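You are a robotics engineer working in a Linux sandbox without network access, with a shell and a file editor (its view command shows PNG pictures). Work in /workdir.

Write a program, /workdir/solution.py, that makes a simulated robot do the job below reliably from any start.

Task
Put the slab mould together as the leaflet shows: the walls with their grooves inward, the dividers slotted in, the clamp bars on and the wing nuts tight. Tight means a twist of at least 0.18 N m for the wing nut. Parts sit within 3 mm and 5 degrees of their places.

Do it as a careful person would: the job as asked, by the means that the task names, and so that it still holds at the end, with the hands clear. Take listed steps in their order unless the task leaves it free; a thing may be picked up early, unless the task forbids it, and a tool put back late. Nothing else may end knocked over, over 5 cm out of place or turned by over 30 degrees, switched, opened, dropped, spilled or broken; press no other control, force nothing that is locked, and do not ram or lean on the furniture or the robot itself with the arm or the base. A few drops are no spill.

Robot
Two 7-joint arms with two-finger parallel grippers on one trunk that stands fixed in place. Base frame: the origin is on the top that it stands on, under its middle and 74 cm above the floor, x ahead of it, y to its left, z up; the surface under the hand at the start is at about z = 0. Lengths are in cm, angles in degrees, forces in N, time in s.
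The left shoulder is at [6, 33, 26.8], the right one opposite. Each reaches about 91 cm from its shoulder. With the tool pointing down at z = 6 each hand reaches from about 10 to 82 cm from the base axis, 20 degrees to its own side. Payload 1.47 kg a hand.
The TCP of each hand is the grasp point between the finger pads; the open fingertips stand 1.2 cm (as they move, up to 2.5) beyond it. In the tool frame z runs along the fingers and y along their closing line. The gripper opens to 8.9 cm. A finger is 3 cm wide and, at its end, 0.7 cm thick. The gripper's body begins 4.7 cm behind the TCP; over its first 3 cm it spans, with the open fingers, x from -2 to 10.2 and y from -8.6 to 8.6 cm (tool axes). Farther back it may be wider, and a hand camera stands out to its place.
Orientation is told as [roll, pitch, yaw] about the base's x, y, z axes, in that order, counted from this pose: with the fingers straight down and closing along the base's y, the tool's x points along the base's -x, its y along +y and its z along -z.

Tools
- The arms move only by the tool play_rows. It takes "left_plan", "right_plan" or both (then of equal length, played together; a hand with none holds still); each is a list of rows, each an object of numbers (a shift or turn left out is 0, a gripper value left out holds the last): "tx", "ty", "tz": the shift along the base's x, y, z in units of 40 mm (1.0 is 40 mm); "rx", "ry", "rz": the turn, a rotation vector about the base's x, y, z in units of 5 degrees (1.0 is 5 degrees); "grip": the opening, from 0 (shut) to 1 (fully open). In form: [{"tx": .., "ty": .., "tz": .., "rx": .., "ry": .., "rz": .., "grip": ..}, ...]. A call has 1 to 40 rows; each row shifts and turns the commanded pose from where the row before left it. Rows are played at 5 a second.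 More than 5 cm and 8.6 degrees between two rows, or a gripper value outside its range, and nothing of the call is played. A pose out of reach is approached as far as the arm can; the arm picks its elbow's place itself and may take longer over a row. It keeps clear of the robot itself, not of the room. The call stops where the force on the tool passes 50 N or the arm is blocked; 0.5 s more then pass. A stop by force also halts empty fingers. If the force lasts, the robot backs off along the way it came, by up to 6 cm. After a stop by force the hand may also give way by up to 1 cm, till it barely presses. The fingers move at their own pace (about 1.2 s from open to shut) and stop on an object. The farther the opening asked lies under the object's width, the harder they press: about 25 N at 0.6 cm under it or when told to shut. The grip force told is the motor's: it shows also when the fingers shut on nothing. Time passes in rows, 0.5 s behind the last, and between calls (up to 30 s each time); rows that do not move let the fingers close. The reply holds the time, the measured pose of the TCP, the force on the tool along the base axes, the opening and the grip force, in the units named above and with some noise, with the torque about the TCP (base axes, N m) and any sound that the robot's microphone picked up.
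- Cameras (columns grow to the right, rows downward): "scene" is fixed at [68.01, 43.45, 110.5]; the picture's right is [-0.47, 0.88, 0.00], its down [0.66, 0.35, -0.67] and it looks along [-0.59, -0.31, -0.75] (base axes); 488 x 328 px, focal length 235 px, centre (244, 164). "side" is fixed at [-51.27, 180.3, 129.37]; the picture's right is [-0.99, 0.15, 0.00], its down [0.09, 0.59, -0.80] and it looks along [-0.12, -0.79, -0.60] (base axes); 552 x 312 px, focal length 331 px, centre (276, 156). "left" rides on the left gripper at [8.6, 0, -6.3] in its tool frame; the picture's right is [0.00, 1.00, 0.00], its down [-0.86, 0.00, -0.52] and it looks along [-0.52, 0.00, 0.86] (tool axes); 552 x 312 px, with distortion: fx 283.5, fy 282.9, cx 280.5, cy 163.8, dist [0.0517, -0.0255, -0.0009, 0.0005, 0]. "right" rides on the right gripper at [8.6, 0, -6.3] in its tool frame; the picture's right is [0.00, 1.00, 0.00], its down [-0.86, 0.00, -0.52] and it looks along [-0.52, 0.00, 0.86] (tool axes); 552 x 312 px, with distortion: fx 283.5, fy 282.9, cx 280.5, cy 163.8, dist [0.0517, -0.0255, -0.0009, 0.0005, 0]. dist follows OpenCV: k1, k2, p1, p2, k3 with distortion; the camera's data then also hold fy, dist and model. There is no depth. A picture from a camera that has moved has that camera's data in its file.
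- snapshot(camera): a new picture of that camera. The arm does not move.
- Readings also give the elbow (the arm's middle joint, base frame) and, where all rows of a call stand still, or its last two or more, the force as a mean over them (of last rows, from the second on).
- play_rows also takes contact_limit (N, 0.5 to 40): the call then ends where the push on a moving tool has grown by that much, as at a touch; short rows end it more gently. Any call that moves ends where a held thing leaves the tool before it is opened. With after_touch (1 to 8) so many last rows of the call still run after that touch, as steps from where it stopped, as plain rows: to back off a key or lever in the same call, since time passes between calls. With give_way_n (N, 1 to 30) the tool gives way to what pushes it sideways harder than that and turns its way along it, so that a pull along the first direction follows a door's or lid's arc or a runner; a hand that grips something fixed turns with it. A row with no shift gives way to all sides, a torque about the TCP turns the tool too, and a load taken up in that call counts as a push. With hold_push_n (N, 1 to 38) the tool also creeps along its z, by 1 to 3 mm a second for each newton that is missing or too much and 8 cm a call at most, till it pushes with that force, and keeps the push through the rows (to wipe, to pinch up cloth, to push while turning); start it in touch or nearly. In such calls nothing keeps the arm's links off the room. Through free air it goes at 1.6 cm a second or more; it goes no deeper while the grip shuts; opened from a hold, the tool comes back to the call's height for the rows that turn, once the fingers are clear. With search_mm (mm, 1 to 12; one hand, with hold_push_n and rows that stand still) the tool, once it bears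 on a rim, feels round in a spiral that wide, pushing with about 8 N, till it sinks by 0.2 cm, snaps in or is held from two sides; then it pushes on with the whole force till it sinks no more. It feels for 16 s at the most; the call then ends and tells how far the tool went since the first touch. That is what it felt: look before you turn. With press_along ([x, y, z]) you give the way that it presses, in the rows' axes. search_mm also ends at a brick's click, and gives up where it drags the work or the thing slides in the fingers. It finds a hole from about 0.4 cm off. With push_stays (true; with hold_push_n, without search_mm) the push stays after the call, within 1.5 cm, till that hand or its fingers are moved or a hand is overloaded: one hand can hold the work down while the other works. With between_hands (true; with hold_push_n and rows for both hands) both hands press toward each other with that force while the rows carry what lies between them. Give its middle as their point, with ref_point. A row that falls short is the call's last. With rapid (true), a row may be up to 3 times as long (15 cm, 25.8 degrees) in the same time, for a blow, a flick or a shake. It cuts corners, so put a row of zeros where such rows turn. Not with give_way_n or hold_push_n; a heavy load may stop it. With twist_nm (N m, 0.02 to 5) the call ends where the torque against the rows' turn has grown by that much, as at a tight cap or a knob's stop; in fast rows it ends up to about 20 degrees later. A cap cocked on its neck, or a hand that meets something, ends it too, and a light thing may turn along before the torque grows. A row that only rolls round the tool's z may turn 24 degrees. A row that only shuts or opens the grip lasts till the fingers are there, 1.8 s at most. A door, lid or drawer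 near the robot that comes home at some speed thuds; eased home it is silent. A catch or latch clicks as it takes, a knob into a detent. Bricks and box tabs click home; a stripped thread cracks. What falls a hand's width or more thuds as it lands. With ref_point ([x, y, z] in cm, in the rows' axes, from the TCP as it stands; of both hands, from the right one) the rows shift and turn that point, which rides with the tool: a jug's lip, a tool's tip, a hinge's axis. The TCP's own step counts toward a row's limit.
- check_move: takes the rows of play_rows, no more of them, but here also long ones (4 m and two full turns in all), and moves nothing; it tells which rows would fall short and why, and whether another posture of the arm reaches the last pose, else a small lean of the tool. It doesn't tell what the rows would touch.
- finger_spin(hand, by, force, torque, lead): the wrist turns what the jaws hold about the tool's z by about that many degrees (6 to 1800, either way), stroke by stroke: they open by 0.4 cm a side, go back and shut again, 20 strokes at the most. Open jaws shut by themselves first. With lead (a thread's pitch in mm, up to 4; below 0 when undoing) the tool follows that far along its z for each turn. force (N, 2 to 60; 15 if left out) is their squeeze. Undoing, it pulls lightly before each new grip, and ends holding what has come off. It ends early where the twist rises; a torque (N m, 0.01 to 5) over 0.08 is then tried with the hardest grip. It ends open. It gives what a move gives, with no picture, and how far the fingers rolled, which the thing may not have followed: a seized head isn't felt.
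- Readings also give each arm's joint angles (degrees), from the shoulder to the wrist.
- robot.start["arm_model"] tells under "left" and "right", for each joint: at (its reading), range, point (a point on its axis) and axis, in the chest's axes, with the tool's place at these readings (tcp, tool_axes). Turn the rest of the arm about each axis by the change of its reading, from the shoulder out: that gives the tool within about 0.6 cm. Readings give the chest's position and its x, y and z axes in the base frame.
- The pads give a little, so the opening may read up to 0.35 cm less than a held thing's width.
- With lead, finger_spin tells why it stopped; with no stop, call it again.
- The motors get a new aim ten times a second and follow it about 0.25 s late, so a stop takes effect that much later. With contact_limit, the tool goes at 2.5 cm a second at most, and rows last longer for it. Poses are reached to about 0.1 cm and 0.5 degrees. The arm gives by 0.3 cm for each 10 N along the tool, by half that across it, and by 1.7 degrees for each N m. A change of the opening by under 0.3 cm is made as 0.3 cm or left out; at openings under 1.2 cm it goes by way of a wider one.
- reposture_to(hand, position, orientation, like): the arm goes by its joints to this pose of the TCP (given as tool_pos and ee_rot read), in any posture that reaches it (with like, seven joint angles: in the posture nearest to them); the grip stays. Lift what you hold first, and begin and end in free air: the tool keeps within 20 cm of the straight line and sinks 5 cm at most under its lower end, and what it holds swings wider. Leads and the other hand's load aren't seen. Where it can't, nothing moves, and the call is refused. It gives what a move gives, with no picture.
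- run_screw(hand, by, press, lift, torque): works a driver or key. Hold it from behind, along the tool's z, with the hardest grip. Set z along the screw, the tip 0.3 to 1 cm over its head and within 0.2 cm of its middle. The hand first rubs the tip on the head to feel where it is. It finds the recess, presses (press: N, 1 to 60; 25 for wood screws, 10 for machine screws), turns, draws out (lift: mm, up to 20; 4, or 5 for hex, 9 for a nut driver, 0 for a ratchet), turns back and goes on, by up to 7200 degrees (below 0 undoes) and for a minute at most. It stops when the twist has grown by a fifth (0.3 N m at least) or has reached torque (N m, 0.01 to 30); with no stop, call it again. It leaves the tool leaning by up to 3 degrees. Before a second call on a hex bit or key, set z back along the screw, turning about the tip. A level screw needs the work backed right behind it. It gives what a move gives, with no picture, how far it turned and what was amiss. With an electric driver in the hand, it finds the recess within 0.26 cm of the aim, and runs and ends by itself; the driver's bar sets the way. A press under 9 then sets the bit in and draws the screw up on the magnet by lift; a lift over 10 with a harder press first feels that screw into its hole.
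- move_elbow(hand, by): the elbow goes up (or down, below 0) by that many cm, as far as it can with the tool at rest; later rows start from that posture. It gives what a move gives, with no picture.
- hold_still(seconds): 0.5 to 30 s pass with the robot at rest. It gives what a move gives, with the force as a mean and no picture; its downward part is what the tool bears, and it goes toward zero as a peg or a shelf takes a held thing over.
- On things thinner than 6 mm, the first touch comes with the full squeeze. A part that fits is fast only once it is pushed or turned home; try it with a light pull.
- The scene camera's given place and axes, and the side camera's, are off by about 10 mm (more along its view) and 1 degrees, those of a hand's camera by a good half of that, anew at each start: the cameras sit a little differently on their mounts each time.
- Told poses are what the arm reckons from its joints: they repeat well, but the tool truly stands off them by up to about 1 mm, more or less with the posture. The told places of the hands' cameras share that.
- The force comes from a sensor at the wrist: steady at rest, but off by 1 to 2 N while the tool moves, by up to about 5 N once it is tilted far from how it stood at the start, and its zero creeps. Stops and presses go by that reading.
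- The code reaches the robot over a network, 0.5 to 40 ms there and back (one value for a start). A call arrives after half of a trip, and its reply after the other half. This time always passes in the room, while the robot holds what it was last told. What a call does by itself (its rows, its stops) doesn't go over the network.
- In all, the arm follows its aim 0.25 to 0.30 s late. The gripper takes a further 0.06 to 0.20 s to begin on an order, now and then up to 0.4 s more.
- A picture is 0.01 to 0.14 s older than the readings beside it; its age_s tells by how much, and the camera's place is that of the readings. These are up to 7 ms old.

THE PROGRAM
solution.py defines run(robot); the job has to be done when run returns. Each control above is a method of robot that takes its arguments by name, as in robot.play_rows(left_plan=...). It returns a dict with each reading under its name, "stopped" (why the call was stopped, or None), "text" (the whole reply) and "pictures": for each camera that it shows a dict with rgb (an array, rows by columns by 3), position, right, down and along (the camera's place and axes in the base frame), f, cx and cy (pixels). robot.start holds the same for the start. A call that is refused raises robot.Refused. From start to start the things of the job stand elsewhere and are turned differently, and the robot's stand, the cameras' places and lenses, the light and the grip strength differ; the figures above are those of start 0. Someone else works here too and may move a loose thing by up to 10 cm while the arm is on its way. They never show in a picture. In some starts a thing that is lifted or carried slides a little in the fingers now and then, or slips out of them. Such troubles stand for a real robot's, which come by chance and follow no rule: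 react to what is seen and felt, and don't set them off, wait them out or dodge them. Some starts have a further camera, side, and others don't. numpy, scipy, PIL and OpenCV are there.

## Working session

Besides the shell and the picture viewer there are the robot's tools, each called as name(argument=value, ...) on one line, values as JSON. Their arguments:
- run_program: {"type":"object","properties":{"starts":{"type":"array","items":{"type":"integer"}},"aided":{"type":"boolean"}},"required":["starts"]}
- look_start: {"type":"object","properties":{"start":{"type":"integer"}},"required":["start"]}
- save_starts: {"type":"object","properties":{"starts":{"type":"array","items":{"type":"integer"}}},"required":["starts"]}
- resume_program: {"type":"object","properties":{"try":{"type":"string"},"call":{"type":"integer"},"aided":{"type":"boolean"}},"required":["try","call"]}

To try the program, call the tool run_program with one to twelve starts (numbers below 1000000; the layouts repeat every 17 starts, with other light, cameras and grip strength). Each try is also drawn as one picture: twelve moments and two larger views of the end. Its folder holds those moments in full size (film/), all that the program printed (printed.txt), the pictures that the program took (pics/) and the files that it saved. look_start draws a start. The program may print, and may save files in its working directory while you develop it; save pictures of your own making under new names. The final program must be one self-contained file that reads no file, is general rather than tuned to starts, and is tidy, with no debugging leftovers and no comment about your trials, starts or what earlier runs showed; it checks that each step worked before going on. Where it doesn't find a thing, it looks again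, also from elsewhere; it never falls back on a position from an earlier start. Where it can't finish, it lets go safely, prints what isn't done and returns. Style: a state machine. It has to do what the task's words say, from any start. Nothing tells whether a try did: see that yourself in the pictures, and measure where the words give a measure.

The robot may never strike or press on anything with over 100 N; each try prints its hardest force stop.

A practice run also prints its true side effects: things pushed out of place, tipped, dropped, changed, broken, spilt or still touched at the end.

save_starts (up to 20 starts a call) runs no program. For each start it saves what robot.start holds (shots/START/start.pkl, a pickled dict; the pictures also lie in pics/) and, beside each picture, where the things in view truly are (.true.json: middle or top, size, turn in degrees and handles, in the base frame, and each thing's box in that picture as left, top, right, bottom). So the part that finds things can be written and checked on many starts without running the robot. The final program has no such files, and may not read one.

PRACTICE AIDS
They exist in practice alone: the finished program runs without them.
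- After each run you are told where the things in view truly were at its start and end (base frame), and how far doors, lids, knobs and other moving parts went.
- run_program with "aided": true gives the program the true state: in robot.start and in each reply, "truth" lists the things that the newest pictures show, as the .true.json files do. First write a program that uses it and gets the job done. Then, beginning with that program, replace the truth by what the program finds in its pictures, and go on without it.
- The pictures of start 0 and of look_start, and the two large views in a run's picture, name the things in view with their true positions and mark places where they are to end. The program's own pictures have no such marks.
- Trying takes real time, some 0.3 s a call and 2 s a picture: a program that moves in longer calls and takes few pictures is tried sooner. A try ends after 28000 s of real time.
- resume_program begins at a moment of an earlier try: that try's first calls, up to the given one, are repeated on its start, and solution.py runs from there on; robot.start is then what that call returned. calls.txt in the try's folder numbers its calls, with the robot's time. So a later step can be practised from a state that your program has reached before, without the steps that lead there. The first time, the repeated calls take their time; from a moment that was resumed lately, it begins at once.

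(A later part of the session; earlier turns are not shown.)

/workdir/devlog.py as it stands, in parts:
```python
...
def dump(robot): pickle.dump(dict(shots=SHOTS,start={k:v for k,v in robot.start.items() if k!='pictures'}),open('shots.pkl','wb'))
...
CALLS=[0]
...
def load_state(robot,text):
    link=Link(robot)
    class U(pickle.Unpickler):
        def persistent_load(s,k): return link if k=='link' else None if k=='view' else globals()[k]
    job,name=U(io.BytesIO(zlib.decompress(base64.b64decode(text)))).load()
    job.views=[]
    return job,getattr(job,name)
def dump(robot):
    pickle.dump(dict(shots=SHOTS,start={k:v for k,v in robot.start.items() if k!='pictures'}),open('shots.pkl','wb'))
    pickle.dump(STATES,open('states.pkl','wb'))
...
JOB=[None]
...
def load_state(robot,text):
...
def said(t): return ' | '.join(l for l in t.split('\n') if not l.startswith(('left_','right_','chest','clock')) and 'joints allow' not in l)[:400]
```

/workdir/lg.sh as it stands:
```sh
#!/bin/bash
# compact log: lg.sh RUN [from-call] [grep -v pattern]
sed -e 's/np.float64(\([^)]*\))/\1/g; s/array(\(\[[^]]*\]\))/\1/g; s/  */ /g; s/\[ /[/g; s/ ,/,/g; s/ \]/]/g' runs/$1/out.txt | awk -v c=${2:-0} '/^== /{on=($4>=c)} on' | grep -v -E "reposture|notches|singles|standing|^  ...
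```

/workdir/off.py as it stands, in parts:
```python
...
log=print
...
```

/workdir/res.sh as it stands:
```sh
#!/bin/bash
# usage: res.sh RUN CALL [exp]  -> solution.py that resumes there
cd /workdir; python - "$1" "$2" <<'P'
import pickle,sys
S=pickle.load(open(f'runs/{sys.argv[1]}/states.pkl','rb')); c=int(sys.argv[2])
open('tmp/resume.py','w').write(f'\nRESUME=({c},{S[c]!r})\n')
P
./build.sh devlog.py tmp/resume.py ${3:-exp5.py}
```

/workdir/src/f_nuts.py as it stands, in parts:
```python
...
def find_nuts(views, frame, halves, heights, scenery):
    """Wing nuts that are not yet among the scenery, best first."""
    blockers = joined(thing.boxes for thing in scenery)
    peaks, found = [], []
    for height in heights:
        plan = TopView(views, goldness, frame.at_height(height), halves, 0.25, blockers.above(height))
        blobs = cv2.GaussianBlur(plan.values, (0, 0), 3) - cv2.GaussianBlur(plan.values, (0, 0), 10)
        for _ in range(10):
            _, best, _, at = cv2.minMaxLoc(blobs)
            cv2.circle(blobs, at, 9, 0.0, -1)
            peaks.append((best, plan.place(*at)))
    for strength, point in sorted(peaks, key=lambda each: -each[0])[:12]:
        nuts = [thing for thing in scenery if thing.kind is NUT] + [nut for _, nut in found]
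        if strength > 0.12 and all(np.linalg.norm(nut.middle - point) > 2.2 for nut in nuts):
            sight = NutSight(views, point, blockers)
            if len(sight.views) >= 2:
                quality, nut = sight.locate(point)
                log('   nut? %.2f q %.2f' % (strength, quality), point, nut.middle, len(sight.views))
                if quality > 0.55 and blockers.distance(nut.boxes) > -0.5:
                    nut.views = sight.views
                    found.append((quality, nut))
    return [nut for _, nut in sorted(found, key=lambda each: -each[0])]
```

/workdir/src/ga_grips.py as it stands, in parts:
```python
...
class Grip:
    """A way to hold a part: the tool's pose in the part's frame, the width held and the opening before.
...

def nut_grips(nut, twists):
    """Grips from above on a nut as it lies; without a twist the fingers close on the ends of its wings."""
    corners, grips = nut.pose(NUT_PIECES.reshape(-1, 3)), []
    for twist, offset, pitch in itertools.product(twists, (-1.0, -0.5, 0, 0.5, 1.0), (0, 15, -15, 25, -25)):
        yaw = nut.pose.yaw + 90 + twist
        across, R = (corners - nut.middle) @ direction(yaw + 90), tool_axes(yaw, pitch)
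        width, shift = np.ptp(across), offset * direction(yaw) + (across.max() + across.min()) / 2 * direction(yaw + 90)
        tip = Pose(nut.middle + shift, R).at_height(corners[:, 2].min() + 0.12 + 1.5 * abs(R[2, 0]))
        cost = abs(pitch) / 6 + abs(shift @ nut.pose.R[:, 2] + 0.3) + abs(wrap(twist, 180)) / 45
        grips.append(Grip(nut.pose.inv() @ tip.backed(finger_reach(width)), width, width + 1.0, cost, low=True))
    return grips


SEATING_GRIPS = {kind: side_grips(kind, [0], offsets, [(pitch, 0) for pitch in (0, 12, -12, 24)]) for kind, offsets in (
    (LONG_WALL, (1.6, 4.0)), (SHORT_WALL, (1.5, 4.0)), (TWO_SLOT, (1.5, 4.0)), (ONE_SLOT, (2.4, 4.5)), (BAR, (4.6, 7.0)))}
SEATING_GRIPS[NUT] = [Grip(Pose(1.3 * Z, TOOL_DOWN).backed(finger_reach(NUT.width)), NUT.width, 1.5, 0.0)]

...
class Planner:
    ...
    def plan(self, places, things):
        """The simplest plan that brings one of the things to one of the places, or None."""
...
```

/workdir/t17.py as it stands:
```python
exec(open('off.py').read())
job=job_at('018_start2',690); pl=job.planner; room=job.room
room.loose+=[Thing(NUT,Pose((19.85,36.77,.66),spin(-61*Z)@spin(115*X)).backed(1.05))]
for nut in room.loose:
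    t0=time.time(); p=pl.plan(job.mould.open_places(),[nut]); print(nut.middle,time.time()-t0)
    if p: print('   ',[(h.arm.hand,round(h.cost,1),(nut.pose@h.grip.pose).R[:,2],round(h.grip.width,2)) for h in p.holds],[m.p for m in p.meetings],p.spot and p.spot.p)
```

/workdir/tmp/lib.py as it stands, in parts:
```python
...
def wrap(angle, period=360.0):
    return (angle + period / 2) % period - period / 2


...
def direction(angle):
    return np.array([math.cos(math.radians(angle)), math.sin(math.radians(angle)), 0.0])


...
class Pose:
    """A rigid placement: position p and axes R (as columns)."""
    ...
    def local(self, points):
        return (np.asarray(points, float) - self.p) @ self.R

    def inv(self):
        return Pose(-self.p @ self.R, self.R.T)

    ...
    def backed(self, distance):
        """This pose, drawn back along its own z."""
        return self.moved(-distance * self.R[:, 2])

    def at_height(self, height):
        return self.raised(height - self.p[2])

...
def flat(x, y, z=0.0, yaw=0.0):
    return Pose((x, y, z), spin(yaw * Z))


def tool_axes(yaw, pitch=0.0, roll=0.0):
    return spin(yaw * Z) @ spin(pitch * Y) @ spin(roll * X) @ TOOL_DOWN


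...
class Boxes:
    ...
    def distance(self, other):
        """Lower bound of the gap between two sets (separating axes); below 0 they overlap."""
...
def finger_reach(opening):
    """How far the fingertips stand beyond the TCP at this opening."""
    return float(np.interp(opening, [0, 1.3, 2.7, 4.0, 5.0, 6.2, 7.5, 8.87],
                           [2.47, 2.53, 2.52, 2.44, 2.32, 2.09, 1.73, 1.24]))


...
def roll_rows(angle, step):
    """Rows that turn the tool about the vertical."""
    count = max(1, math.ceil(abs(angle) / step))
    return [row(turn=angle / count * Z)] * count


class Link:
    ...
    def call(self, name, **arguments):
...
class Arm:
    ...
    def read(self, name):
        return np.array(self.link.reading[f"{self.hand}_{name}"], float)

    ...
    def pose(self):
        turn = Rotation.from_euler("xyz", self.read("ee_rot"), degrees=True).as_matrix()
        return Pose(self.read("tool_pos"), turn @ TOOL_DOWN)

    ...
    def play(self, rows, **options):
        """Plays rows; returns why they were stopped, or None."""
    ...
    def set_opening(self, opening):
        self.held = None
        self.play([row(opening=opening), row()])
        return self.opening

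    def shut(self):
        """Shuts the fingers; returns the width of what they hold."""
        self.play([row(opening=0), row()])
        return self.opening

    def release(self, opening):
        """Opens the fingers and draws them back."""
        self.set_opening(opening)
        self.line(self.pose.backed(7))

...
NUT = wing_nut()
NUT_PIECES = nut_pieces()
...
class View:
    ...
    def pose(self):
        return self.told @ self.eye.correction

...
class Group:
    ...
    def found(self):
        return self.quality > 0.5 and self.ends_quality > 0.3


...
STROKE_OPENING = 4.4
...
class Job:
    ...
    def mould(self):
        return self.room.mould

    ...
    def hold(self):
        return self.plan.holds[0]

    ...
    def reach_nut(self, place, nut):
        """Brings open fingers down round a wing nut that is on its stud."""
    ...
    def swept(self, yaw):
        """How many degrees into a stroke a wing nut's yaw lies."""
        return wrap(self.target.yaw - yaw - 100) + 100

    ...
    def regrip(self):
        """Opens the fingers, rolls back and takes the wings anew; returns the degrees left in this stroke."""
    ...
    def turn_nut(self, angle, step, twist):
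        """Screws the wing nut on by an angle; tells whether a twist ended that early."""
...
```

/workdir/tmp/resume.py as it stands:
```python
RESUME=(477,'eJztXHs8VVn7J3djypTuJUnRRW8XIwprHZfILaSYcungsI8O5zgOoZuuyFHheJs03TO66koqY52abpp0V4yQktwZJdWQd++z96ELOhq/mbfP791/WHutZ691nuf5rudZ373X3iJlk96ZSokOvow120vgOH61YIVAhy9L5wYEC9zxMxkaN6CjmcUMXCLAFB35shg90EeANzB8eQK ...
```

```bash
cd /workdir; W=200 ./lg.sh 019_start2 0 "nut\? |mould q|line up" > tmp/l.txt; wc -l tmp/l.txt; head -150 tmp/l.txt
```

```text
776 tmp/l.txt
== hand_over call 477 real 0 clock 879.0 shot 0
 refit nut q 0.87 1 ([0.05, 0.131, -0.057], [-0.33, 0.145, 0.365])
 reach (0, 0) ([0.055, 0.023, -0.001], [-0.24, -0.035, 0.275])
 taken 0.35 ([0.1, 0.7, -0.6], [0.05, 0.04, -0.06])
== line_up call 496 real 47 clock 926.4 shot 2
 rest True 0.065 ([0.3, 0.2, 0.8], [0.02, 0.04, 0.01])
== seat call 508 real 77 clock 950.4 shot 5
 peck [0. 0. 0.] [0.011 -0.011 1.507] 0.02
 at -0.2 [-0.022 -0.038 0.997]
 peck [0. 0.15 0.] [0.004 0.13 1.437] 0.02
 at -0.09 [0.042 0.106 1.107]
 peck [0. -0.15 0.] [0.017 -0.162 1.497] 0.02
 at -0.11 [0.018 -0.152 1.087]
 peck [0.175 0. 0.] [0.173 0.004 1.527] 0.02
 at -0.22 [0.119 -0.031 0.977]
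 peck [-0.175 0. 0.] [-0.168 0.006 1.467] 0.02
 at 0.01 [-0.156 0.035 1.207]
 peck [0. 0. 0.] [0.004 0.02 1.467] 0.02
 at -0.43 [-0.009 -0.009 0.767]
 pressed [0. 0.] -0.04 [[0.408, 0.062, 0.4], [-0.009, 0.011, 0.01]]
== run_down call 532 real 121 clock 985.1 shot 5
 regrip 0 0.35 ([-0.03, 0.022, -0.03], [0.181, 0.218, 0.077]) [0.2 -1.8 0.3] 988.9
 turned 180.0 False z 0.550 [-0.1 -1.8 0.] [-0.09 0.36 0.03] 0.35 None
 regrip 0 0.35 ([-0.06, 0.022, -0.02], [0.18, 0.218, -0.1]) [0.9 0.5 0.2] 996.0
 turned 180.3 False z 0.500 [-3. -1.4 1.6] [-0.08 0.24 0.04] 0.35 None
 regrip 0 0.35 ([-0.01, 0.002, 0.01], [0.009, -0.1, 0.1]) [1.6 0.5 0.3] 1003.6
 turned 180.0 False z 0.450 [-2.1 -1.1 1.1] [0.01 0.05 0.04] 0.35 None
 regrip 0 0.35 ([-0.02, 0.002, 0.03], [0.199, 0.017, 0.3]) [0.2 0.3 0.4] 1010.7
 turned 180.0 False z 0.400 [-2.7 0. 0.] [0.02 -0.01 0.04] 0.35 None
 regrip 1 0.35 ([0.07, 0.042, 0.06], [0.031, -0.399, 0.4]) [0.3 2.1 0.3] 1018.2
 turned 180.1 False z 0.350 [0.5 1.8 0.2] [-0.03 0.01 0.03] 0.35 None
 regrip 1 0.35 ([-0.03, 0.022, 0.05], [0.214, -0.185, 0.1]) [0. -2.7 0.5] 1025.6
 turned 180.1 False z 0.300 [-0.9 -1. 0.] [-0.03 0.02 0.03] 0.35 None
 regrip 1 0.35 ([0.02, 0.042, -0.01], [0., 0., 0.2]) [0.4 0.6 0.2] 1033.3
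 turned 180.1 False z 0.250 [-0.1 0.4 0.1] [-0.01 0.02 0.02] 0.35 None
 regrip 2 0.35 ([-0.03, 0.042, 0.01], [0.218, -0.287, 0.399]) [0. -0.7 0.3] 1040.6
 turned 180.0 False z 0.200 [-2.3 -3.2 2.3] [-0.05 0.02 0.03] 0.35 None
 regrip 2 0.35 ([-0.06, 0.002, -0.02], [0.2, 0.012, -0.1]) [0.2 -1.5 0.3] 1048.0
 turned 180.5 False z 0.150 [-1.8 -2.2 0.4] [-0.06 0.2 0.04] 0.35 None
 regrip 2 0.35 ([0.01, 0.042, -0.02], [0.005, -0.1, 0.1]) [0.6 0. 0.3] 1055.9
 turned 180.1 False z 0.100 [0.4 0.4 0.3] [-0.03 0.05 0.04] 0.35 None
 regrip 3 0.35 ([0.02, 0.022, 0.01], [0.204, -0.091, 0.3]) [0.4 0.3 0.1] 1062.8
 turned 180.0 False z 0.050 [1.5 1.2 -2.2] [0.04 0.01 0.] 0.35 None
 regrip 3 0.35 ([-0., 0.022, 0.01], [0.1, 0.004, -0.2]) [0.1 -1. 0.] 1071.3
 turned 88.8 False z 0.025 [-0.4 -3.5 1.7] [0.01 0.08 0.04] 0.35 None
 press wing nut [0. 0.009 4.575] -0.009 [0.3 -0.1 0.9]
== choose call 574 real 260 clock 1081.5 shot 5
 plan wing nut [19.867 36.811 0.835] [('left', [0.44, 1.684, -1.072], [-0.164, -0.731, 0.663], 5.7, None, 0), ('right', [0., 0., 3.787], [0., 0., -1.], 0.3, [-9., -11., 8.2], 210)] [[31.968, 28.88, 9.
== hover call 574 real 261 clock 1081.5 shot 5
 refit nut q 0.74 1 ([0.316, 0.176, 0.002], [0., 0., -0.517])
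 relocated [20.177 36.994 0.837] [0.316 0.176 0.002] [0. 0. -0.517]
== pick_up call 585 real 278 clock 1107.2 shot 6
 down False ([-0.032, 0.189, 0.207], [-0., 0., 0.409])
 gripped 0.0 3.542444527115494 ([-0.312, 0.009, -0.163], [0.027, 0.132, 0.167])
 TROUBLE the fingers missed the wing nut
== regroup call 590 real 285 clock 1116.9 shot 6
== choose call 592 real 288 clock 1122.2 shot 6
 plan wing nut [20.177 36.994 0.837] [('left', [0.44, 2.119, 0.364], [-0.164, -0.731, 0.663], 6.8, None, 0), ('right', [0., 0., 3.787], [0., 0., -1.], 0.3, [-9., -11., 8.2], 210)] [[32.018, 29.448, 9.
== hover call 592 real 289 clock 1122.2 shot 6
 refit nut q 0.47 1 ([-0.475, 0.632, 0.008], [-0., -0., -1.37])
 TROUBLE the wing nut is not where it was
== search_near call 595 real 291 clock 1125.5 shot 7
 find wing nut [20.177 36.994 2.] [([19.104, 37.142, 0.693], [0.175, 0.947, -0.269]), ([19.311, 37.257, 0.866], [0.013, 0.494, 0.87])]
== choose call 605 real 305 clock 1143.3 shot 11
 plan wing nut [19.104 37.142 0.693] [('left', [0.429, 2.158, 0.393], [-0.158, -0.743, 0.65], 10.9, None, 0), ('right', [0., 0., 3.787], [0., 0., -1.], 0.3, [-9., -11., 8.2], 210)] [[32.015, 29.438, 9
== hover call 605 real 310 clock 1143.3 shot 11
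 TROUBLE the wing nut is not where it was
== search_near call 608 real 316 clock 1153.6 shot 12
 find wing nut [19.104 37.142 2.] []
 find wing nut [19.104 37.142 2.] []
== choose call 646 real 371 clock 1228.1 shot 24
 plan wing nut [9.923 15.6 0.515] [('left', [0.643, 1.427, -0.882], [-0.125, -0.718, 0.685], 5.2, None, 0)] [] [36.341 18.325 2.026]
== hover call 646 real 377 clock 1228.1 shot 24
 refit nut q 0.79 1 ([0.115, 0.073, 0.], [0., 0., -0.59])
 relocated [10.047 15.678 0.516] [0.115 0.073 0.] [0. 0. -0.59]
== pick_up call 649 real 384 clock 1239.5 shot 25
 down True ([-0.102, -0.03, 0.064], [0.086, -0.2, -0.226])
 gripped 1.73 3.6232136759570586 ([-0.152, 0.18, -0.326], [0.179, -0.303, -0.251])
== lay_down call 655 real 392 clock 1249.7 shot 25
== search_near call 660 real 406 clock 1263.4 shot 25
 find wing nut [35.866 17.533 2.] [([36.132, 17.082, 1.441], [-0.17, 0.926, -0.337])]
== choose call 670 real 418 clock 1278.8 shot 29
 plan wing nut [36.132 17.082 1.441] [('right', [-0.341, 1.519, -0.035], [0.17, -0.926, 0.337], 0.5, None, 0), ('left', [0., 0., 3.787], [0., 0., -1.], 0.3, [-9., -11., 8.2], 120)] [[31.968, 18.914, 1
== hover call 670 real 419 clock 1278.8 shot 29
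 refit nut q 0.89 1 ([0.018, -0.033, -0.001], [-0., -0., 0.017])
 relocated [36.152 17.032 1.463] [0.011 -0.055 0.03] [0.67 -0.68 0.261]
== pick_up call 682 real 441 clock 1315.0 shot 30
 down False ([0.017, -0.036, 0.163], [-0.033, 0.094, 0.008])
 gripped 3.52 3.552037940448013 ([0.067, -0.106, 0.053], [-0., -0., -0.092])
== hand_over call 687 real 447 clock 1323.9 shot 30
 refit nut q 0.87 1 ([-0.044, 0.005, -0.072], [-0.195, -0.295, -0.185])
 reach (0, 0) ([-0.037, -0.05, -0.028], [-0.111, 0.086, 0.031])
 taken 0.4 ([-1.7, -1.7, 0.7], [-0.11, -0.25, -0.06])
== line_up call 708 real 491 clock 1369.9 shot 32
 rest True 0.088 ([0.3, 0.5, -0.6], [-0.05, 0.01, 0.01])
== seat call 734 real 528 clock 1402.9 shot 35
 peck [0. 0. 0.] [-0.002 -0.003 1.468] 0.0
 at -0.14 [-0.018 0.008 1.058]
 peck [0. 0.15 0.] [-0.019 0.144 1.518] 0.0
 at -0.43 [0.013 0.121 0.768]
 pressed [0. 0.] 0.06 [[-0.465, -0.651, -0.5], [0.063, -0.033, 0.01]]
== run_down call 741 real 544 clock 1414.5 shot 35
 regrip 0 0.35 ([-0.075, 0.056, -0.014], [0.047, 0.279, 0.1]) [1.8 -1.3 -0.8] 1417.9
 turned 180.5 False z 0.550 [-0.5 -2.1 -0.7] [-0.07 0.04 0.03] 0.35 None
 regrip 1 0.35 ([-0.035, 0.056, 0.066], [-0.36, -0.008, -0.001]) [0.4 0.5 -0.7] 1424.8
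 turned 180.1 False z 0.500 [1.1 0.1 -3.3] [-0.15 -0.02 -0.02] 0.35 None
 regrip 1 0.35 ([0.005, 0.066, -0.024], [0.05, 0.278, 0.]) [0.3 0.6 -0.8] 1433.5
 turned 180.1 False z 0.450 [2.8 0.2 -0.9] [-0.09 -0.01 0.04] 0.35 None
 regrip 1 0.35 ([0.025, 0.076, 0.026], [-0.304, -0.088, 0.4]) [1.6 -1.5 -1.] 1440.4
 turned 180.1 False z 0.400 [3.3 2.3 -1.] [-0.04 0. 0.03] 0.35 None
 regrip 1 0.35 ([-0.025, 0.016, -0.024], [-0.083, -0.056, 0.4]) [1.5 -0.9 -1.] 1447.7
 turned 180.3 False z 0.350 [3.6 -1.2 -0.9] [-0.03 -0.15 0.03] 0.35 None
 regrip 2 0.35 ([0.045, 0.026, -0.054], [0.167, 0.11, 0.5]) [2. -1.6 -1.2] 1454.6
 turned 180.0 False z 0.300 [5.6 -1.6 -1.] [-0.14 -0.02 0.04] 0.35 None
 regrip 2 0.35 ([-0.075, 0.006, 0.056], [-0.029, -0.138, 0.]) [1. 0. -0.9] 1462.2
 turned 180.5 False z 0.250 [-0.8 -2. -1.1] [-0.15 0.13 0.03] 0.35 None
 regrip 3 0.35 ([0.065, 0.066, 0.025], [0., 0., 0.3]) [0. 1. -0.9] 1469.1
 turned 180.1 False z 0.200 [2.6 2.7 -1.2] [-0.05 0. 0.04] 0.35 None
 regrip 3 0.35 ([0.035, 0.056, 0.055], [-0.17, -0.106, 0.3]) [0.4 0.5 -1.3] 1476.0
 turned 180.0 False z 0.150 [3.5 -0.4 -1.] [-0.1 -0.01 0.03] 0.35 None
 regrip 4 0.35 ([-0.075, -0.004, -0.015], [0.15, 0.328, 0.201]) [1.9 -1.6 -1.1] 1483.3
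 turned 179.5 False z 0.100 [0.9 -2.2 -1.2] [-0.12 -0.05 0.04] 0.35 None
 regrip 3 0.35 ([-0.035, -0.004, -0.014], [-0.191, 0.117, 0.3]) [0.1 1.2 -0.9] 1490.3
 turned 180.0 False z 0.050 [1.3 -0.5 -3.7] [-0.11 0.02 -0.02] 0.35 None
 regrip 4 0.35 ([-0.025, -0.004, 0.026], [0.138, -0.032, -0.2]) [0.6 0.5 -0.1] 1498.8
 turned 88.9 False z 0.025 [1.5 0.1 -1.3] [0.06 0.11 0.04] 0.35 None
 press wing nut [0.013 0.004 4.573] -0.081 [0. 0.8 -0.6]
== choose call 783 real 674 clock 1509.5 shot 35
 plan wing nut [3.389 19.729 0.718] [('left', [-1.236, 1.452, -1.415], [0.26, -0.683, 0.682], 8.4, None, 0)] [] [25.122 16.976 1.896]
== hover call 783 real 679 clock 1509.5 shot 35
 refit nut q 0.72 1 ([-0.046, -0.003, -0.], [0., 0., -1.191])
 relocated [3.341 19.706 0.717] [-0.046 -0.003 -0.] [0. 0. -1.191]
== pick_up call 791 real 710 clock 1544.3 shot 36
 down False ([-0.19, 0.06, 0.28], [-0.083, -0.037, -0.14])
 gripped 0.0 3.646879004436241 ([-0.12, 0.07, 0.22], [-0.125, -0.165, -0.082])
 TROUBLE the fingers missed the wing nut
== regroup call 796 real 716 clock 1553.7 shot 36
== choose call 797 real 718 clock 1557.8 shot 36
 plan wing nut [3.341 19.706 0.717] [('left', [-1.838, 2.56, 1.225], [0.414, -0.898, 0.147], 8.9, None, 0)] [] [24.216 16.586 1.896]
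== hover call 797 real 723 clock 1557.8 shot 36
 refit nut q 0.62 1 ([1.441, -0.265, -0.007], [0., -0., -4.668])
 relocated [4.769 19.363 0.71] [1.441 -0.265 -0.007] [0. -0. -4.668]
== choose call 802 real 733 clock 1576.2 shot 37
 plan wing nut [4.769 19.363 0.71] [('left', [-0.973, 2.41, 0.746], [0.414, -0.898, 0.147], 8.2, None, 0)] [] [24.138 16.599 1.896]
== hover call 802 real 739 clock 1576.2 shot 37
 refit nut q 0.68 1 ([0.162, 0.059, -0.003], [0., -0., -4.647])
 relocated [4.912 19.347 0.707] [0.162 0.059 -0.003] [0. -0. -4.647]
== pick_up call 805 real 743 clock 1583.9 shot 38
 down True ([-0.035, -0.141, 0.256], [-0.046, 0.175, 0.072])
 gripped 1.6 2.990401414614082 ([-0.055, -0.021, 0.106], [-0.046, 0.175, 0.072])
```

```bash
cd /workdir && sed -n '150,420p' tmp/l.txt | grep -v -E "regrip.*0.35 |turned 1[78][0-9]\.[0-9] False z 0.[1-5]|^ peck" | cut -c1-170 | head -190
```

```text
 gripped 1.6 2.990401414614082 ([-0.055, -0.021, 0.106], [-0.046, 0.175, 0.072])
== lay_down call 811 real 749 clock 1593.9 shot 38
== search_near call 817 real 762 clock 1606.9 shot 38
 find wing nut [24.301 17.516 2.] [([23.92, 18.039, 1.519], [-0.185, 0.899, -0.398])]
== choose call 830 real 776 clock 1628.1 shot 42
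 plan wing nut [23.92 18.039 1.519] [('right', [-0.356, 1.362, -0.1], [0.185, -0.899, 0.398], 1.2, None, 0), ('left', [0., 0., 3.787], [0., 0., -1.], 0.7, [9., 11., 8.2],
== hover call 830 real 777 clock 1628.1 shot 42
 refit nut q 0.89 1 ([0.05, 0.02, 0.], [-0., -0., 0.239])
 relocated [24. 18.07 1.457] [0.074 -0.008 -0.145] [3.441 -3.351 1.364]
== pick_up call 842 real 797 clock 1663.6 shot 43
 down True ([0.057, -0.019, 0.054], [-0.217, 0.056, -0.075])
 gripped 3.55 3.566226353264537 ([0.017, 0.001, -0.166], [-0.217, 0.056, -0.075])
== hand_over call 848 real 804 clock 1673.5 shot 43
 refit nut q 0.85 1 ([0., 0.055, -0.026], [0.938, -0.046, -0.354])
 reach (0, 0) ([0.017, -0.012, 0.029], [0.192, -0.034, 0.008])
 taken 0.4 ([-2.2, 0.3, 1.1], [-0.2, -0.28, -0.03])
== line_up call 869 real 843 clock 1717.1 shot 45
 rest True 0.217 ([0.2, 0.7, -0.9], [-0.07, 0., 0.02])
== seat call 882 real 865 clock 1734.6 shot 48
 at -0.11 [-0.041 0.056 1.09]
 at -0.51 [-0.032 0.145 0.69]
 pressed [0. 0.] -0.05 [[-0.457, -0.557, -1.1], [0.081, 0.002, 0.02]]
== run_down call 892 real 882 clock 1749.6 shot 48
 turned 180.4 False z 0.050 [1.6 3.7 -1.4] [0. 0.07 0.04] 0.35 None
 turned 89.9 False z 0.025 [0.4 -1.7 -1.4] [0.01 0.05 -0.02] 0.35 None
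 press wing nut [-0.005 -0.008 4.575] 0.005 [0.3 1. -0.7]
== choose call 934 real 1026 clock 1847.0 shot 48
 TROUBLE no way was found to fetch a wing nut
== search_near call 934 real 1030 clock 1847.0 shot 48
 find wing nut [19.311 37.257 2.] [([19.12, 37.184, 0.707], [0.157, 0.929, -0.335]), ([19.13, 37.189, 0.713], [0.158, 0.938, -0.309])]
== choose call 942 real 1041 clock 1862.1 shot 52
 plan wing nut [19.13 37.189 0.713] [('left', [-0.485, 1.861, -0.917], [0.066, -0.767, 0.638], 6.3, None, 0)] [] [25.164 16.984 1.816]
== hover call 942 real 1047 clock 1862.1 shot 52
 TROUBLE the wing nut is not where it was
== search_near call 946 real 1055 clock 1876.1 shot 53
 find wing nut [19.13 37.189 2.] []
 find wing nut [19.13 37.189 2.] []
== choose call 984 real 1104 clock 1951.1 shot 65
 plan wing nut [19.12 37.184 0.707] [('left', [-0.488, 1.782, -0.961], [0.066, -0.749, 0.659], 6.3, None, 0)] [] [25.16 16.995 1.844]
== hover call 984 real 1110 clock 1951.1 shot 65
 refit nut q 0.81 1 ([0.105, -0.004, 0.001], [-0., 0., -0.206])
 relocated [19.228 37.175 0.654] [0.118 -0.015 -0.088] [-0.096 2.534 -0.45]
== pick_up call 988 real 1117 clock 1964.6 shot 66
 down True ([0.069, -0.075, 0.125], [0.026, 0.198, 0.121])
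 gripped 0.0 3.593145792264237 ([-0.331, -0.045, -0.415], [-0.077, 0.111, 0.063])
 TROUBLE the fingers missed the wing nut
== regroup call 994 real 1124 clock 1976.0 shot 66
== choose call 995 real 1126 clock 1980.1 shot 66
 plan wing nut [19.228 37.175 0.654] [('left', [-0.545, 2.179, -0.082], [0.192, -0.848, 0.495], 7.3, None, 0)] [] [25.17 16.989 1.808]
== hover call 995 real 1132 clock 1980.1 shot 66
 refit nut q 0.50 1 ([0.1, 1.111, 0.002], [-0., 0., -3.852])
 TROUBLE the wing nut is not where it was
== search_near call 998 real 1137 clock 1989.1 shot 67
 find wing nut [19.111 37.268 2.] [([18.702, 38.21, 0.657], [0.14, 0.942, -0.307]), ([18.691, 38.205, 0.649], [0.135, 0.942, -0.307])]
== choose call 1006 real 1146 clock 2001.1 shot 71
 plan wing nut [18.702 38.21 0.657] [('left', [-0.066, 2.388, 0.722], [0.236, -0.967, 0.093], 7.3, None, 0)] [] [35.987 16.585 1.814]
== hover call 1006 real 1152 clock 2001.1 shot 71
 TROUBLE the wing nut is not where it was
== search_near call 1010 real 1159 clock 2014.3 shot 72
 find wing nut [18.702 38.21 2.] []
 find wing nut [18.702 38.21 2.] []
== choose call 1046 real 1202 clock 2081.5 shot 84
 plan wing nut [18.691 38.205 0.649] [('left', [-0.077, 2.395, 0.72], [0.241, -0.966, 0.093], 7.3, None, 0)] [] [35.991 16.586 1.814]
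== hover call 1046 real 1208 clock 2081.5 shot 84
 refit nut q 0.85 1 ([0.015, 0.018, 0.001], [0., 0., -0.06])
 relocated [18.712 38.228 0.63] [0.028 0.015 -0.047] [1.744 -0.444 0.554]
== pick_up call 1051 real 1217 clock 2098.9 shot 85
 down True ([0.114, 0.032, 0.137], [0.06, -0.08, 0.192])
 gripped 1.68 2.979848958836925 ([-0.006, 0.032, -0.063], [0.06, -0.08, 0.192])
== lay_down call 1057 real 1224 clock 2109.1 shot 85
== search_near call 1061 real 1232 clock 2119.4 shot 85
 find wing nut [35.832 17.597 2.] [([35.815, 17.978, 1.502], [0.099, 0.919, -0.382])]
== choose call 1072 real 1246 clock 2138.2 shot 89
 plan wing nut [35.815 17.978 1.502] [('right', [0.213, 1.544, -0.134], [-0.099, -0.919, 0.382], 0.5, None, 0), ('left', [0., 0., 3.787], [0., 0., -1.], 1.0, [-9., 11., 8
== hover call 1072 real 1247 clock 2138.2 shot 89
 refit nut q 0.86 1 ([0.068, 0.039, -0.002], [-0., 0., 0.206])
 relocated [35.913 18.018 1.484] [0.135 0.101 0.117] [-7.954 2.126 1.26]
== pick_up call 1085 real 1265 clock 2174.5 shot 90
 down True ([-0.037, -0.049, 0.236], [-0.05, -0.194, 0.026])
 gripped 3.55 3.53878014767624 ([-0.037, -0.059, 0.026], [-0.05, -0.194, 0.026])
== hand_over call 1091 real 1271 clock 2184.4 shot 90
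 refit nut q 0.83 1 ([-0.064, 0.095, -0.072], [2.298, 0.037, 0.483])
 reach (0, 0) ([-0.031, 0.017, -0.056], [0.297, -0.161, -0.132])
 taken 0.4 ([-0.9, 0.2, 2.], [-0.26, 0.05, 0.2])
== line_up call 1112 real 1309 clock 2226.8 shot 92
 rest True 0.088 ([0.2, 0.5, -1.3], [-0.03, 0.02, 0.01])
== seat call 1133 real 1342 clock 2255.9 shot 95
 at -0.04 [0.004 0.022 1.161]
 at -0.47 [0.041 0.098 0.731]
 pressed [0. 0.] 0.02 [[-0.204, -1.086, -1.2], [0.088, -0.028, 0.01]]
== run_down call 1141 real 1359 clock 2267.8 shot 95
 turned 180.3 False z 0.099 [-3.8 0.7 -0.7] [-0.05 -0.02 0.04] 0.35 None
 turned 180.3 False z 0.049 [-3.3 2.6 -1.3] [-0.06 -0.07 0.03] 0.35 None
 turned 86.3 False z 0.025 [-0.9 -3.3 -1.5] [-0.04 0.03 0.03] 0.35 None
 press wing nut [-0.004 0.004 4.573] -0.09 [0.1 0.9 -0.8]
== choose call 1183 real 1504 clock 2361.9 shot 95
== tighten call 1183 real 1504 clock 2361.9 shot 95
 turned 97.4 True z -0.002 [1.2 0.3 0.] [-0.05 -0.16 -0.12] 0.35 None
 twist -0.04 0.01
 turned 4.7 False z -0.003 [0.2 0.2 0.] [-0.06 -0.22 0.13] 0.35 None
 twist 0.115 0.01
 turned 4.7 False z -0.005 [0.6 0. 0.3] [0. 0.25 0.22] 0.35 None
 twist 0.132 0.01
 turned 4.6 False z -0.006 [0.7 -0.1 -0.1] [-0.09 -0.23 0.3] 0.4 None
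 turned 1.0 True z -0.006 [-0.6 -0.3 -0.3] [-0.05 0.01 -0.15] 0.35 None
 twist -0.15 0.01
 turned 4.2 False z -0.007 [1.1 -0.5 0.2] [0.04 0.17 0.36] 0.4 None
 twist 0.302 0.01
== choose call 1237 real 1655 clock 2450.6 shot 96
== tighten call 1237 real 1655 clock 2450.6 shot 96
 turned 79.2 True z 0.003 [0.1 0.9 -1.] [-0.06 0.07 0.06] 0.35 None
 twist 0.01 0.01
 turned 4.6 False z 0.002 [1.1 0.7 -1.1] [-0.11 0.14 0.2] 0.35 None
 twist 0.1 0.01
 turned 4.7 False z 0.000 [0.4 -0.1 -1.1] [-0.11 0.19 0.21] 0.35 None
 twist 0.107 0.01
 turned 0.9 True z 0.000 [0.6 0.3 -0.9] [-0.12 0.17 0.07] 0.35 None
 turned 1.3 True z -0.000 [2.5 0.1 -1.1] [-0.03 0.06 -0.08] 0.35 None
 twist -0.103 0.01
 turned 4.2 False z -0.001 [0.7 0.5 -0.7] [-0.16 0.26 0.27] 0.4 None
 twist 0.165 0.01
 turned 0.6 True z -0.002 [0.2 0.3 -0.9] [0.07 -0.17 0.12] 0.35 None
 twist 0.088 0.01
 turned 0.5 True z -0.002 [0.8 0.6 -1.] [-0.1 0.18 -0.05] 0.35 None
 turned 0.6 True z -0.002 [1.1 0. -1.2] [0.01 -0.17 -0.18] 0.35 None
 twist -0.05 0.01
 turned 1.1 True z -0.002 [0.4 0.4 -0.9] [-0.04 0.02 0.08] 0.35 None
 twist 0.118 0.01
 turned 0.8 True z -0.002 [0.9 0.7 -0.8] [-0.1 0.16 0.19] 0.35 None
 twist 0.122 0.01
 turned 0.4 True z -0.003 [1.1 0.7 -1.] [-0.03 0.09 0.09] 0.35 None
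 turned 1.0 True z -0.003 [1.1 -0.2 -0.9] [0. -0.15 -0.2] 0.35 None
 twist -0.15 0.01
 turned 3.1 True z -0.004 [0.3 0.1 -1.] [0.08 -0.18 0.12] 0.35 None
 twist 0.102 0.01
 turned 0.4 True z -0.004 [0.6 0.9 -0.6] [-0.14 0.22 0.] 0.35 None
 twist 0.04 0.01
 turned 0.4 True z -0.004 [0.6 0.5 -0.9] [-0.05 0.14 0.02] 0.35 None
 turned 0.6 True z -0.004 [1.3 0.6 -1.] [-0.12 0.2 -0.04] 0.35 None
 twist -0.068 0.01
 turned 0.8 True z -0.004 [0.4 0.5 -0.7] [-0.05 0.06 0.11] 0.35 None
 twist 0.14 0.01
 turned 0.1 True z -0.004 [0.9 0.9 -0.7] [-0.15 0.31 0.09] 0.35 None
 twist 0.142 0.01
 turned 0.1 True z -0.004 [1.4 0.8 -1.] [-0.11 0.27 0.12] 0.35 None
 turned 0.8 True z -0.005 [0.9 0.7 -0.8] [-0.03 0. -0.3] 0.35 None
 twist -0.185 0.01
 turned 1.6 True z -0.005 [0.9 0.5 -0.9] [-0.01 -0.05 0.22] 0.35 None
 twist 0.143 0.01
 turned 0.2 True z -0.005 [0.7 0.4 -0.9] [-0.01 -0.12 0.21] 0.35 None
 twist 0.135 0.01
 turned 0.1 True z -0.005 [0.8 0.6 -0.4] [-0.11 0.26 0.14] 0.35 None
 TROUBLE the wing nut does not get tight
== regroup call 1389 real 2042 clock 2629.5 shot 97
== choose call 1389 real 2042 clock 2629.5 shot 97
== tighten call 1389 real 2042 clock 2629.5 shot 97
 turned 0.6 True z -0.005 [0.7 0.5 -0.3] [-0.09 0.15 -0.19] 0.35 None
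 twist -0.093 0.02
 turned 0.6 True z -0.005 [0.6 0.7 -0.4] [-0.09 0.24 0.13] 0.35 None
 twist 0.175 0.02
 turned 0.1 True z -0.005 [0.8 0.5 -0.7] [0. -0.14 0.19] 0.35 None
 twist 0.118 0.02
 turned 0.0 True z -0.005 [1.1 0.7 -0.8] [-0.09 0.2 0.15] 0.35 None
 turned 0.9 True z -0.006 [1.4 0.4 -0.2] [-0.1 0.32 -0.1] 0.35 None
 twist -0.078 0.02
 turned 0.5 True z -0.006 [1.4 0.6 -0.9] [-0.09 0.18 0.21] 0.35 None
 twist 0.125 0.02
 turned 0.2 True z -0.006 [0.6 0.2 -0.8] [0.01 -0.06 0.1] 0.35 None
 twist 0.112 0.02
 turned 0.2 True z -0.006 [0.6 0.7 -0.7] [-0.07 0.14 0.06] 0.35 None
 turned 0.8 True z -0.006 [0.6 0.4 -0.9] [-0.03 -0.04 -0.27] 0.35 None
 twist -0.167 0.02
 turned 0.9 True z -0.006 [0.5 0.7 -0.3] [-0.09 0.29 0.15] 0.35 None
 twist 0.182 0.02
 turned 0.1 True z -0.006 [0.5 1.1 0.1] [-0.1 0.31 0.1] 0.35 None
 twist 0.152 0.02
 turned 0.1 True z -0.006 [1.1 0.7 -0.8] [-0.11 0.35 0.14] 0.35 None
 turned 0.2 True z -0.006 [1.5 0.2 -0.4] [-0.12 0.37 0.06] 0.35 None
 twist 0.035 0.02
 turned 0.4 True z -0.007 [0.6 -0.2 -0.9] [0.04 0. 0.14] 0.35 None
 twist 0.135 0.02
 turned 0.3 True z -0.007 [0.1 0.4 -0.4] [-0.03 0.03 0.12] 0.35 None
 twist 0.137 0.02
 turned 0.1 True z -0.007 [1. 0.3 -0.8] [-0.02 -0.16 0.18] 0.35 None
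 turned 0.5 True z -0.007 [1.4 -0.5 -1.2] [0.02 -0.14 -0.03] 0.35 None
 twist -0.003 0.02
 turned 0.4 True z -0.007 [1.6 0.3 -1.1] [-0.03 0.01 0.19] 0.35 None
 twist 0.097 0.02
 turned 0.1 True z -0.007 [1.6 -0.2 -1.] [0. -0.06 0.17] 0.35 None
 twist 0.097 0.02
```

```bash
cd /workdir && grep -E "^ twist|^== tighten|regrip" tmp/l.txt | tail -n +50 | awk '/regrip/{printf "[g%s %s] ",$2,$3} /twist/{printf "%s ",$2} /^==/{printf "\n%s: ",$4}' | tail -12 | cut -c1-400; grep -n "sound\|crack" runs/019_start2/calls.txt | head; sed -n '1230,1240p' runs/019_start2/calls.txt | cut -c1-300
```

```text
[g62 0.35] -0.04 0.115 0.132 [g-7 0.35] -0.15 0.302 
1237: [g92 0.35] 0.01 0.1 0.107 [g2 0.35] -0.103 0.165 0.088 [g9 0.35] -0.05 0.118 0.122 [g11 0.35] -0.15 0.102 0.04 [g16 0.35] -0.068 0.14 0.142 [g17 0.35] -0.185 0.143 0.135 
1389: [g19 0.35] -0.093 0.175 0.118 [g20 0.35] -0.078 0.125 0.112 [g22 0.35] -0.167 0.182 0.152 [g23 0.35] 0.035 0.135 0.137 [g24 0.35] -0.003 0.097 0.097 [g25 0.35] -0.015 0.137 0.11 
1532: [g26 0.35] -0.12 0.162 0.135 [g28 0.35] 0.07 0.117 0.137 [g28 0.35] -0.033 0.137 0.115 [g29 0.35] 0.042 0.12 0.115 [g30 0.35] 0.047 0.162 0.127 [g31 0.35] 0.128 0.178 0.137 
1675: [g31 0.35] 0.067 0.075 0.115 [g32 0.35] 0.11 0.115 0.092 [g32 0.35] 0.122 0.122 0.107 [g33 0.35] 0.062 0.07 0.132 [g33 0.35] 0.132 0.135 0.107 [g33 0.35] 0.01 0.117 0.142 
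1818: [g34 0.35] 0.045 0.128 0.14 [g34 0.35] 0.167 0.1 0.125 [g35 0.35] 0.072 0.102 0.142 [g35 0.35] 0.055 0.128 0.17 [g35 0.35] 0.045 0.125 0.117 [g36 0.35] 0.09 0.13 0.102 
1961: [g36 0.35] 0.105 0.112 0.132 [g36 0.35] 0.1 0.1 0.178 [g37 0.35] 0.185 0.172 0.2 [g37 0.35] 0.198 0.17 0.175 [g37 0.35] 0.178 0.155 0.178 [g38 0.35] 0.052 0.092 0.202 
2104: [g38 0.35] 0.12 0.102 0.217 [g38 0.35] 0.015 0.175 0.118 [g39 0.35] 0.125 0.148 0.19 [g39 0.35] 0.035 0.14 0.125 [g40 0.35] 0.105 0.08 0.115 [g40 0.35] 0.165 0.16 0.087 
2247: [g41 0.35] 0.14 0.122 0.13 [g41 0.35] 0.127 0.155 0.1 [g41 0.35] 0.112 0.162 0.175 [g41 0.35] 0.142 0.16 0.147 [g42 0.35] 0.118 0.19 0.182 [g42 0.35] 0.117 0.115 0.14 
2390: [g42 0.35] 0.065 0.112 0.122 [g43 0.35] 0.087 0.107 0.112 [g43 0.35] 0.112 0.147 0.155 [g44 0.35] 0.12 0.12 0.115 [g44 0.35] 0.042 0.09 0.175 [g44 0.35] 0.162 0.132 0.115 
1230 2441.2 s play_rows
1231 2444.6 s play_rows
1232 2445.3 s play_rows
1233 2446.1 s play_rows
1234 2446.9 s play_rows
1235 2447.7 s play_rows
1236 2449.2 s play_rows
1237 2450.6 s play_rows
1238 2454.6 s play_rows
1239 2458.2 s play_rows
1240 2461.7 s play_rows
```

```bash
cd /workdir && python - <<'P'
s=open('src/ga_grips.py').read()
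a=s.index('def nut_grips(nut, twists):'); b=s.index('SEATING_GRIPS = ')
s=s[:a]+'''def nut_grips(nut, twists):
    """Grips from above on a nut as it lies; without a twist the fingers close on the ends of its wings."""
    corners, hub, grips = nut.pose(NUT_PIECES.reshape(-1, 3)), nut.pose(0.7 * Z), []
    for twist, offset, pitch in itertools.product(twists, (-0.9, -0.5, 0, 0.5, 0.9), (0, 12, -12, 22, -22)):
        yaw = nut.pose.yaw + 90 + twist
        across, R = (corners - hub) @ direction(yaw + 90), tool_axes(yaw, pitch)
        width, shift = np.ptp(across), offset * direction(yaw) + (across.max() + across.min()) / 2 * direction(yaw + 90)
        tip = Pose(hub + shift, R).at_height(corners[:, 2].min() + 0.12 + 1.5 * abs(R[2, 0]))
        bite = min(-tip.local(hub)[2], 1.5 - abs(tip.local(hub)[0]))
        if bite > 0.3:
            cost = abs(pitch) / 6 + abs(offset) / 2 + 6 * max(0, 0.55 - bite) + abs(wrap(twist, 180)) / 45
            grips.append(Grip(nut.pose.inv() @ tip.backed(finger_reach(width)), width, width + 1.0, cost, low=True))
    return grips


'''+s[b:]
open('src/ga_grips.py','w').write(s)
s=open('src/f_nuts.py').read()
s=s.replace('''    for strength, point in sorted(peaks, key=lambda each: -each[0])[:12]:
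        nuts = [thing for thing in scenery if thing.kind is NUT] + [nut for _, nut in found]
        if strength > 0.12 and all(np.linalg.norm(nut.middle - point) > 2.2 for nut in nuts):
''','''
    def is_new(point):
        return all(np.linalg.norm(nut.middle - point) > 2.2 for nut in found + list(scenery) if nut.kind is NUT)

    for strength, point in sorted(peaks, key=lambda each: -each[0])[:12]:
        if strength > 0.12 and is_new(point):
''')
s=s.replace('''                if quality > 0.55 and blockers.distance(nut.boxes) > -0.5:
                    nut.views = sight.views
                    found.append((quality, nut))
    return [nut for _, nut in sorted(found, key=lambda each: -each[0])]
''','''                if quality > 0.55 and is_new(nut.middle) and blockers.distance(nut.boxes) > -0.5:
                    nut.views = sight.views
                    found.append(nut)
    return found
''').replace("among the scenery, best first.","among the scenery, the plainest first.")
open('src/f_nuts.py','w').write(s)
P
cat > exp9.py <<'P'

def run(robot):
    CALLS[0]=RESUME[0]; job,state=load_state(robot,RESUME[1]); JOB[0]=job
    def rd(tag,arm,a0):
        r=arm.link.call('hold_still',seconds=1.0)
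        t=[arm.read('wrist_torque')]
        log('  ',tag,'angle %.1f'%(job.swept(arm.pose.yaw+180)-a0),'T',t[0],'F',arm.read('contact_force'),'w',arm.opening,arm.read('grasp_force'),said(r['text'])[:150])
        return t[0][2]
    def tr(arm):
        r=arm.link.call('snapshot',camera=arm.hand)
        log('   truth',[(t['name'][:9],t['centre'],t['yaw']) for t in r.get('truth',[]) if 'nut' in t['name'] or 'base' in t['name'] or 'bar' in t['name']])
    def roll(arm,a,step): return arm.play(roll_rows(-a,step))
    def loosen(arm,a0,n=7):
        job.plan.thing.pose=flat(*job.plan.thing.pose.p,arm.pose.yaw+180)
        arm.set_opening(STROKE_OPENING); rd('open',arm,a0); tr(arm); arm.shut(); rd('shut',arm,a0)
        for i in range(n): roll(arm,-1.5,1.5); rd('back',arm,a0)
        tr(arm)
    def begin(k):
        place=job.mould.steps[-1][k]; log('NUT',k); job.reach_nut(place,place.thing); arm=job.hold.arm
        rd('idle',arm,0); tr(arm); job.regrip(); job.turn_nut(60,15,3); job.regrip(); a0=job.swept(arm.pose.yaw+180)-60
        if a0+60>100: log('late',a0)
        return arm,a0
    try:
        arm,a0=begin(0); rd('start',arm,a0); roll(arm,18,6)
        for i in range(26):
            roll(arm,3,3); t=rd('closed',arm,a0)
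            if i%6==0: tr(arm)
            if t>0.5: break
        log(arm.link.reading['text'])
        loosen(arm,a0); arm.release(STROKE_OPENING)
        arm,a0=begin(3); arm.set_opening(1.3); roll(arm,30,6)
        for i in range(26):
            roll(arm,3,3); t=rd('wrench',arm,a0)
            if i%6==0: tr(arm)
            if t>0.5: break
        tr(arm); arm.release(STROKE_OPENING)
        arm,a0=begin(1)
        r=arm.link.call('finger_spin',hand=arm.hand,by=90,torque=0.3); log(said(r['text'])); rd('spun',arm,a0); tr(arm); arm.release(STROKE_OPENING)
        arm,a0=begin(2); roll(arm,70,4); rd('fast',arm,a0); rd('fast',arm,a0); tr(arm); loosen(arm,a0); arm.release(STROKE_OPENING)
    except Exception:
        import traceback; log(traceback.format_exc())
    finally: dump(robot)
P
./res.sh 019_start2 1183 exp9.py; python t17.py
```

```text
[ 9.923 15.6    0.515] 5.891028642654419
    [('left', np.float64(7.2), array([ 0.013,  0.208, -0.978]), np.float64(3.62))] [] [36.341 18.325  2.026]
[ 3.389 19.729  0.718] 5.263454914093018
    [('left', np.float64(11.4), array([ 0.214,  0.308, -0.927]), np.float64(3.0))] [] [25.122 16.976  1.896]
[19.85 36.77  0.66] 1.1886322498321533
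    [('left', np.float64(7.5), array([-0.328, -0.182, -0.927]), np.float64(3.52)), ('right', np.float64(0.3), array([0.793, 0.439, 0.423]), 0.37)] [array([31.999, 29.268, 15.418])] None
```

resume_program(try="019_start2", call=1183, aided=true)

```text
start 2: the program ran to its end; ended at 2692 s after 220 calls; force stops 0; side effects: none; picture: runs/020_start2/film.png
truly, at the start (base frame, cm): slab mould base middle [29.5, -2.3, 4.7], turned -85.0 degrees; long wall middle [35.9, 20.0, 3.3], turned -180.0 degrees; short wall middle [35.9, 30.0, 3.3], turned -180.0 degrees; one-slot divider middle [34.3, -24.2, 3.0], turned -177.0 degrees; clamp bar middle [31.7, -32.9, 1.4], turned -177.0 degrees; long wall middle [35.9, 15.0, 3.3], turned -180.0 degrees; short wall middle [35.9, 25.0, 3.3], turned -180.0 degrees; one-slot divider middle [34.5, -27.9, 3.0], turned -177.0 degrees; clamp bar middle [31.9, -38.1, 1.4], turned -177.0 degrees; two-slot divider middle [34.2, -20.5, 3.0], turned -177.0 degrees; wing nut middle [43.5, 36.3, 0.6], turned 83.0 degrees; leaflet middle [58.8, -5.3, 13.3], turned -89.0 degrees; parts holder middle [32.9, 22.5, 1.0], turned -90.0 degrees; parts holder middle [31.6, -29.6, 1.0], turned -87.0 degrees; soap blackberry middle [42.4, -46.0, 1.4], turned -90.0 degrees; green cake slice middle [33.1, -48.6, 3.1], turned 90.0 degrees
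truly, at the end (base frame, cm): slab mould base middle [29.3, -2.1, 4.7], turned -85.0 degrees; long wall middle [20.6, -2.9, 4.5], turned -85.0 degrees; short wall middle [30.2, -11.1, 4.5], turned 5.0 degrees; one-slot divider middle [29.6, -4.9, 4.8], turned 5.0 degrees; clamp bar middle [30.1, -11.0, 7.6], turned -175.0 degrees; long wall middle [38.2, -1.3, 4.5], turned 95.0 degrees; short wall middle [28.6, 6.9, 4.5], turned -175.0 degrees; one-slot divider middle [29.1, 0.7, 4.8], turned 5.0 degrees; clamp bar middle [28.7, 6.9, 7.6], turned -175.0 degrees; two-slot divider middle [29.4, -2.1, 4.8], turned -85.0 degrees; wing nut middle [19.1, -12.0, 9.2], turned 152.0 degrees; wing nut middle [17.6, 5.9, 9.2], turned 148.0 degrees; wing nut middle [41.1, -10.1, 9.2], turned 178.0 degrees; parts holder middle [31.6, -29.6, 1.0], turned -87.0 degrees; pink cake slice middle [23.4, -48.6, 3.1], turned 90.0 degrees; leaflet middle [58.8, -5.3, 13.3], turned -89.0 degrees
truly, parts that move: window handle turns from 0 (shut) to 90 (open) degrees: 0 at the start, 0 to 0 on the way, 0 at the end
```

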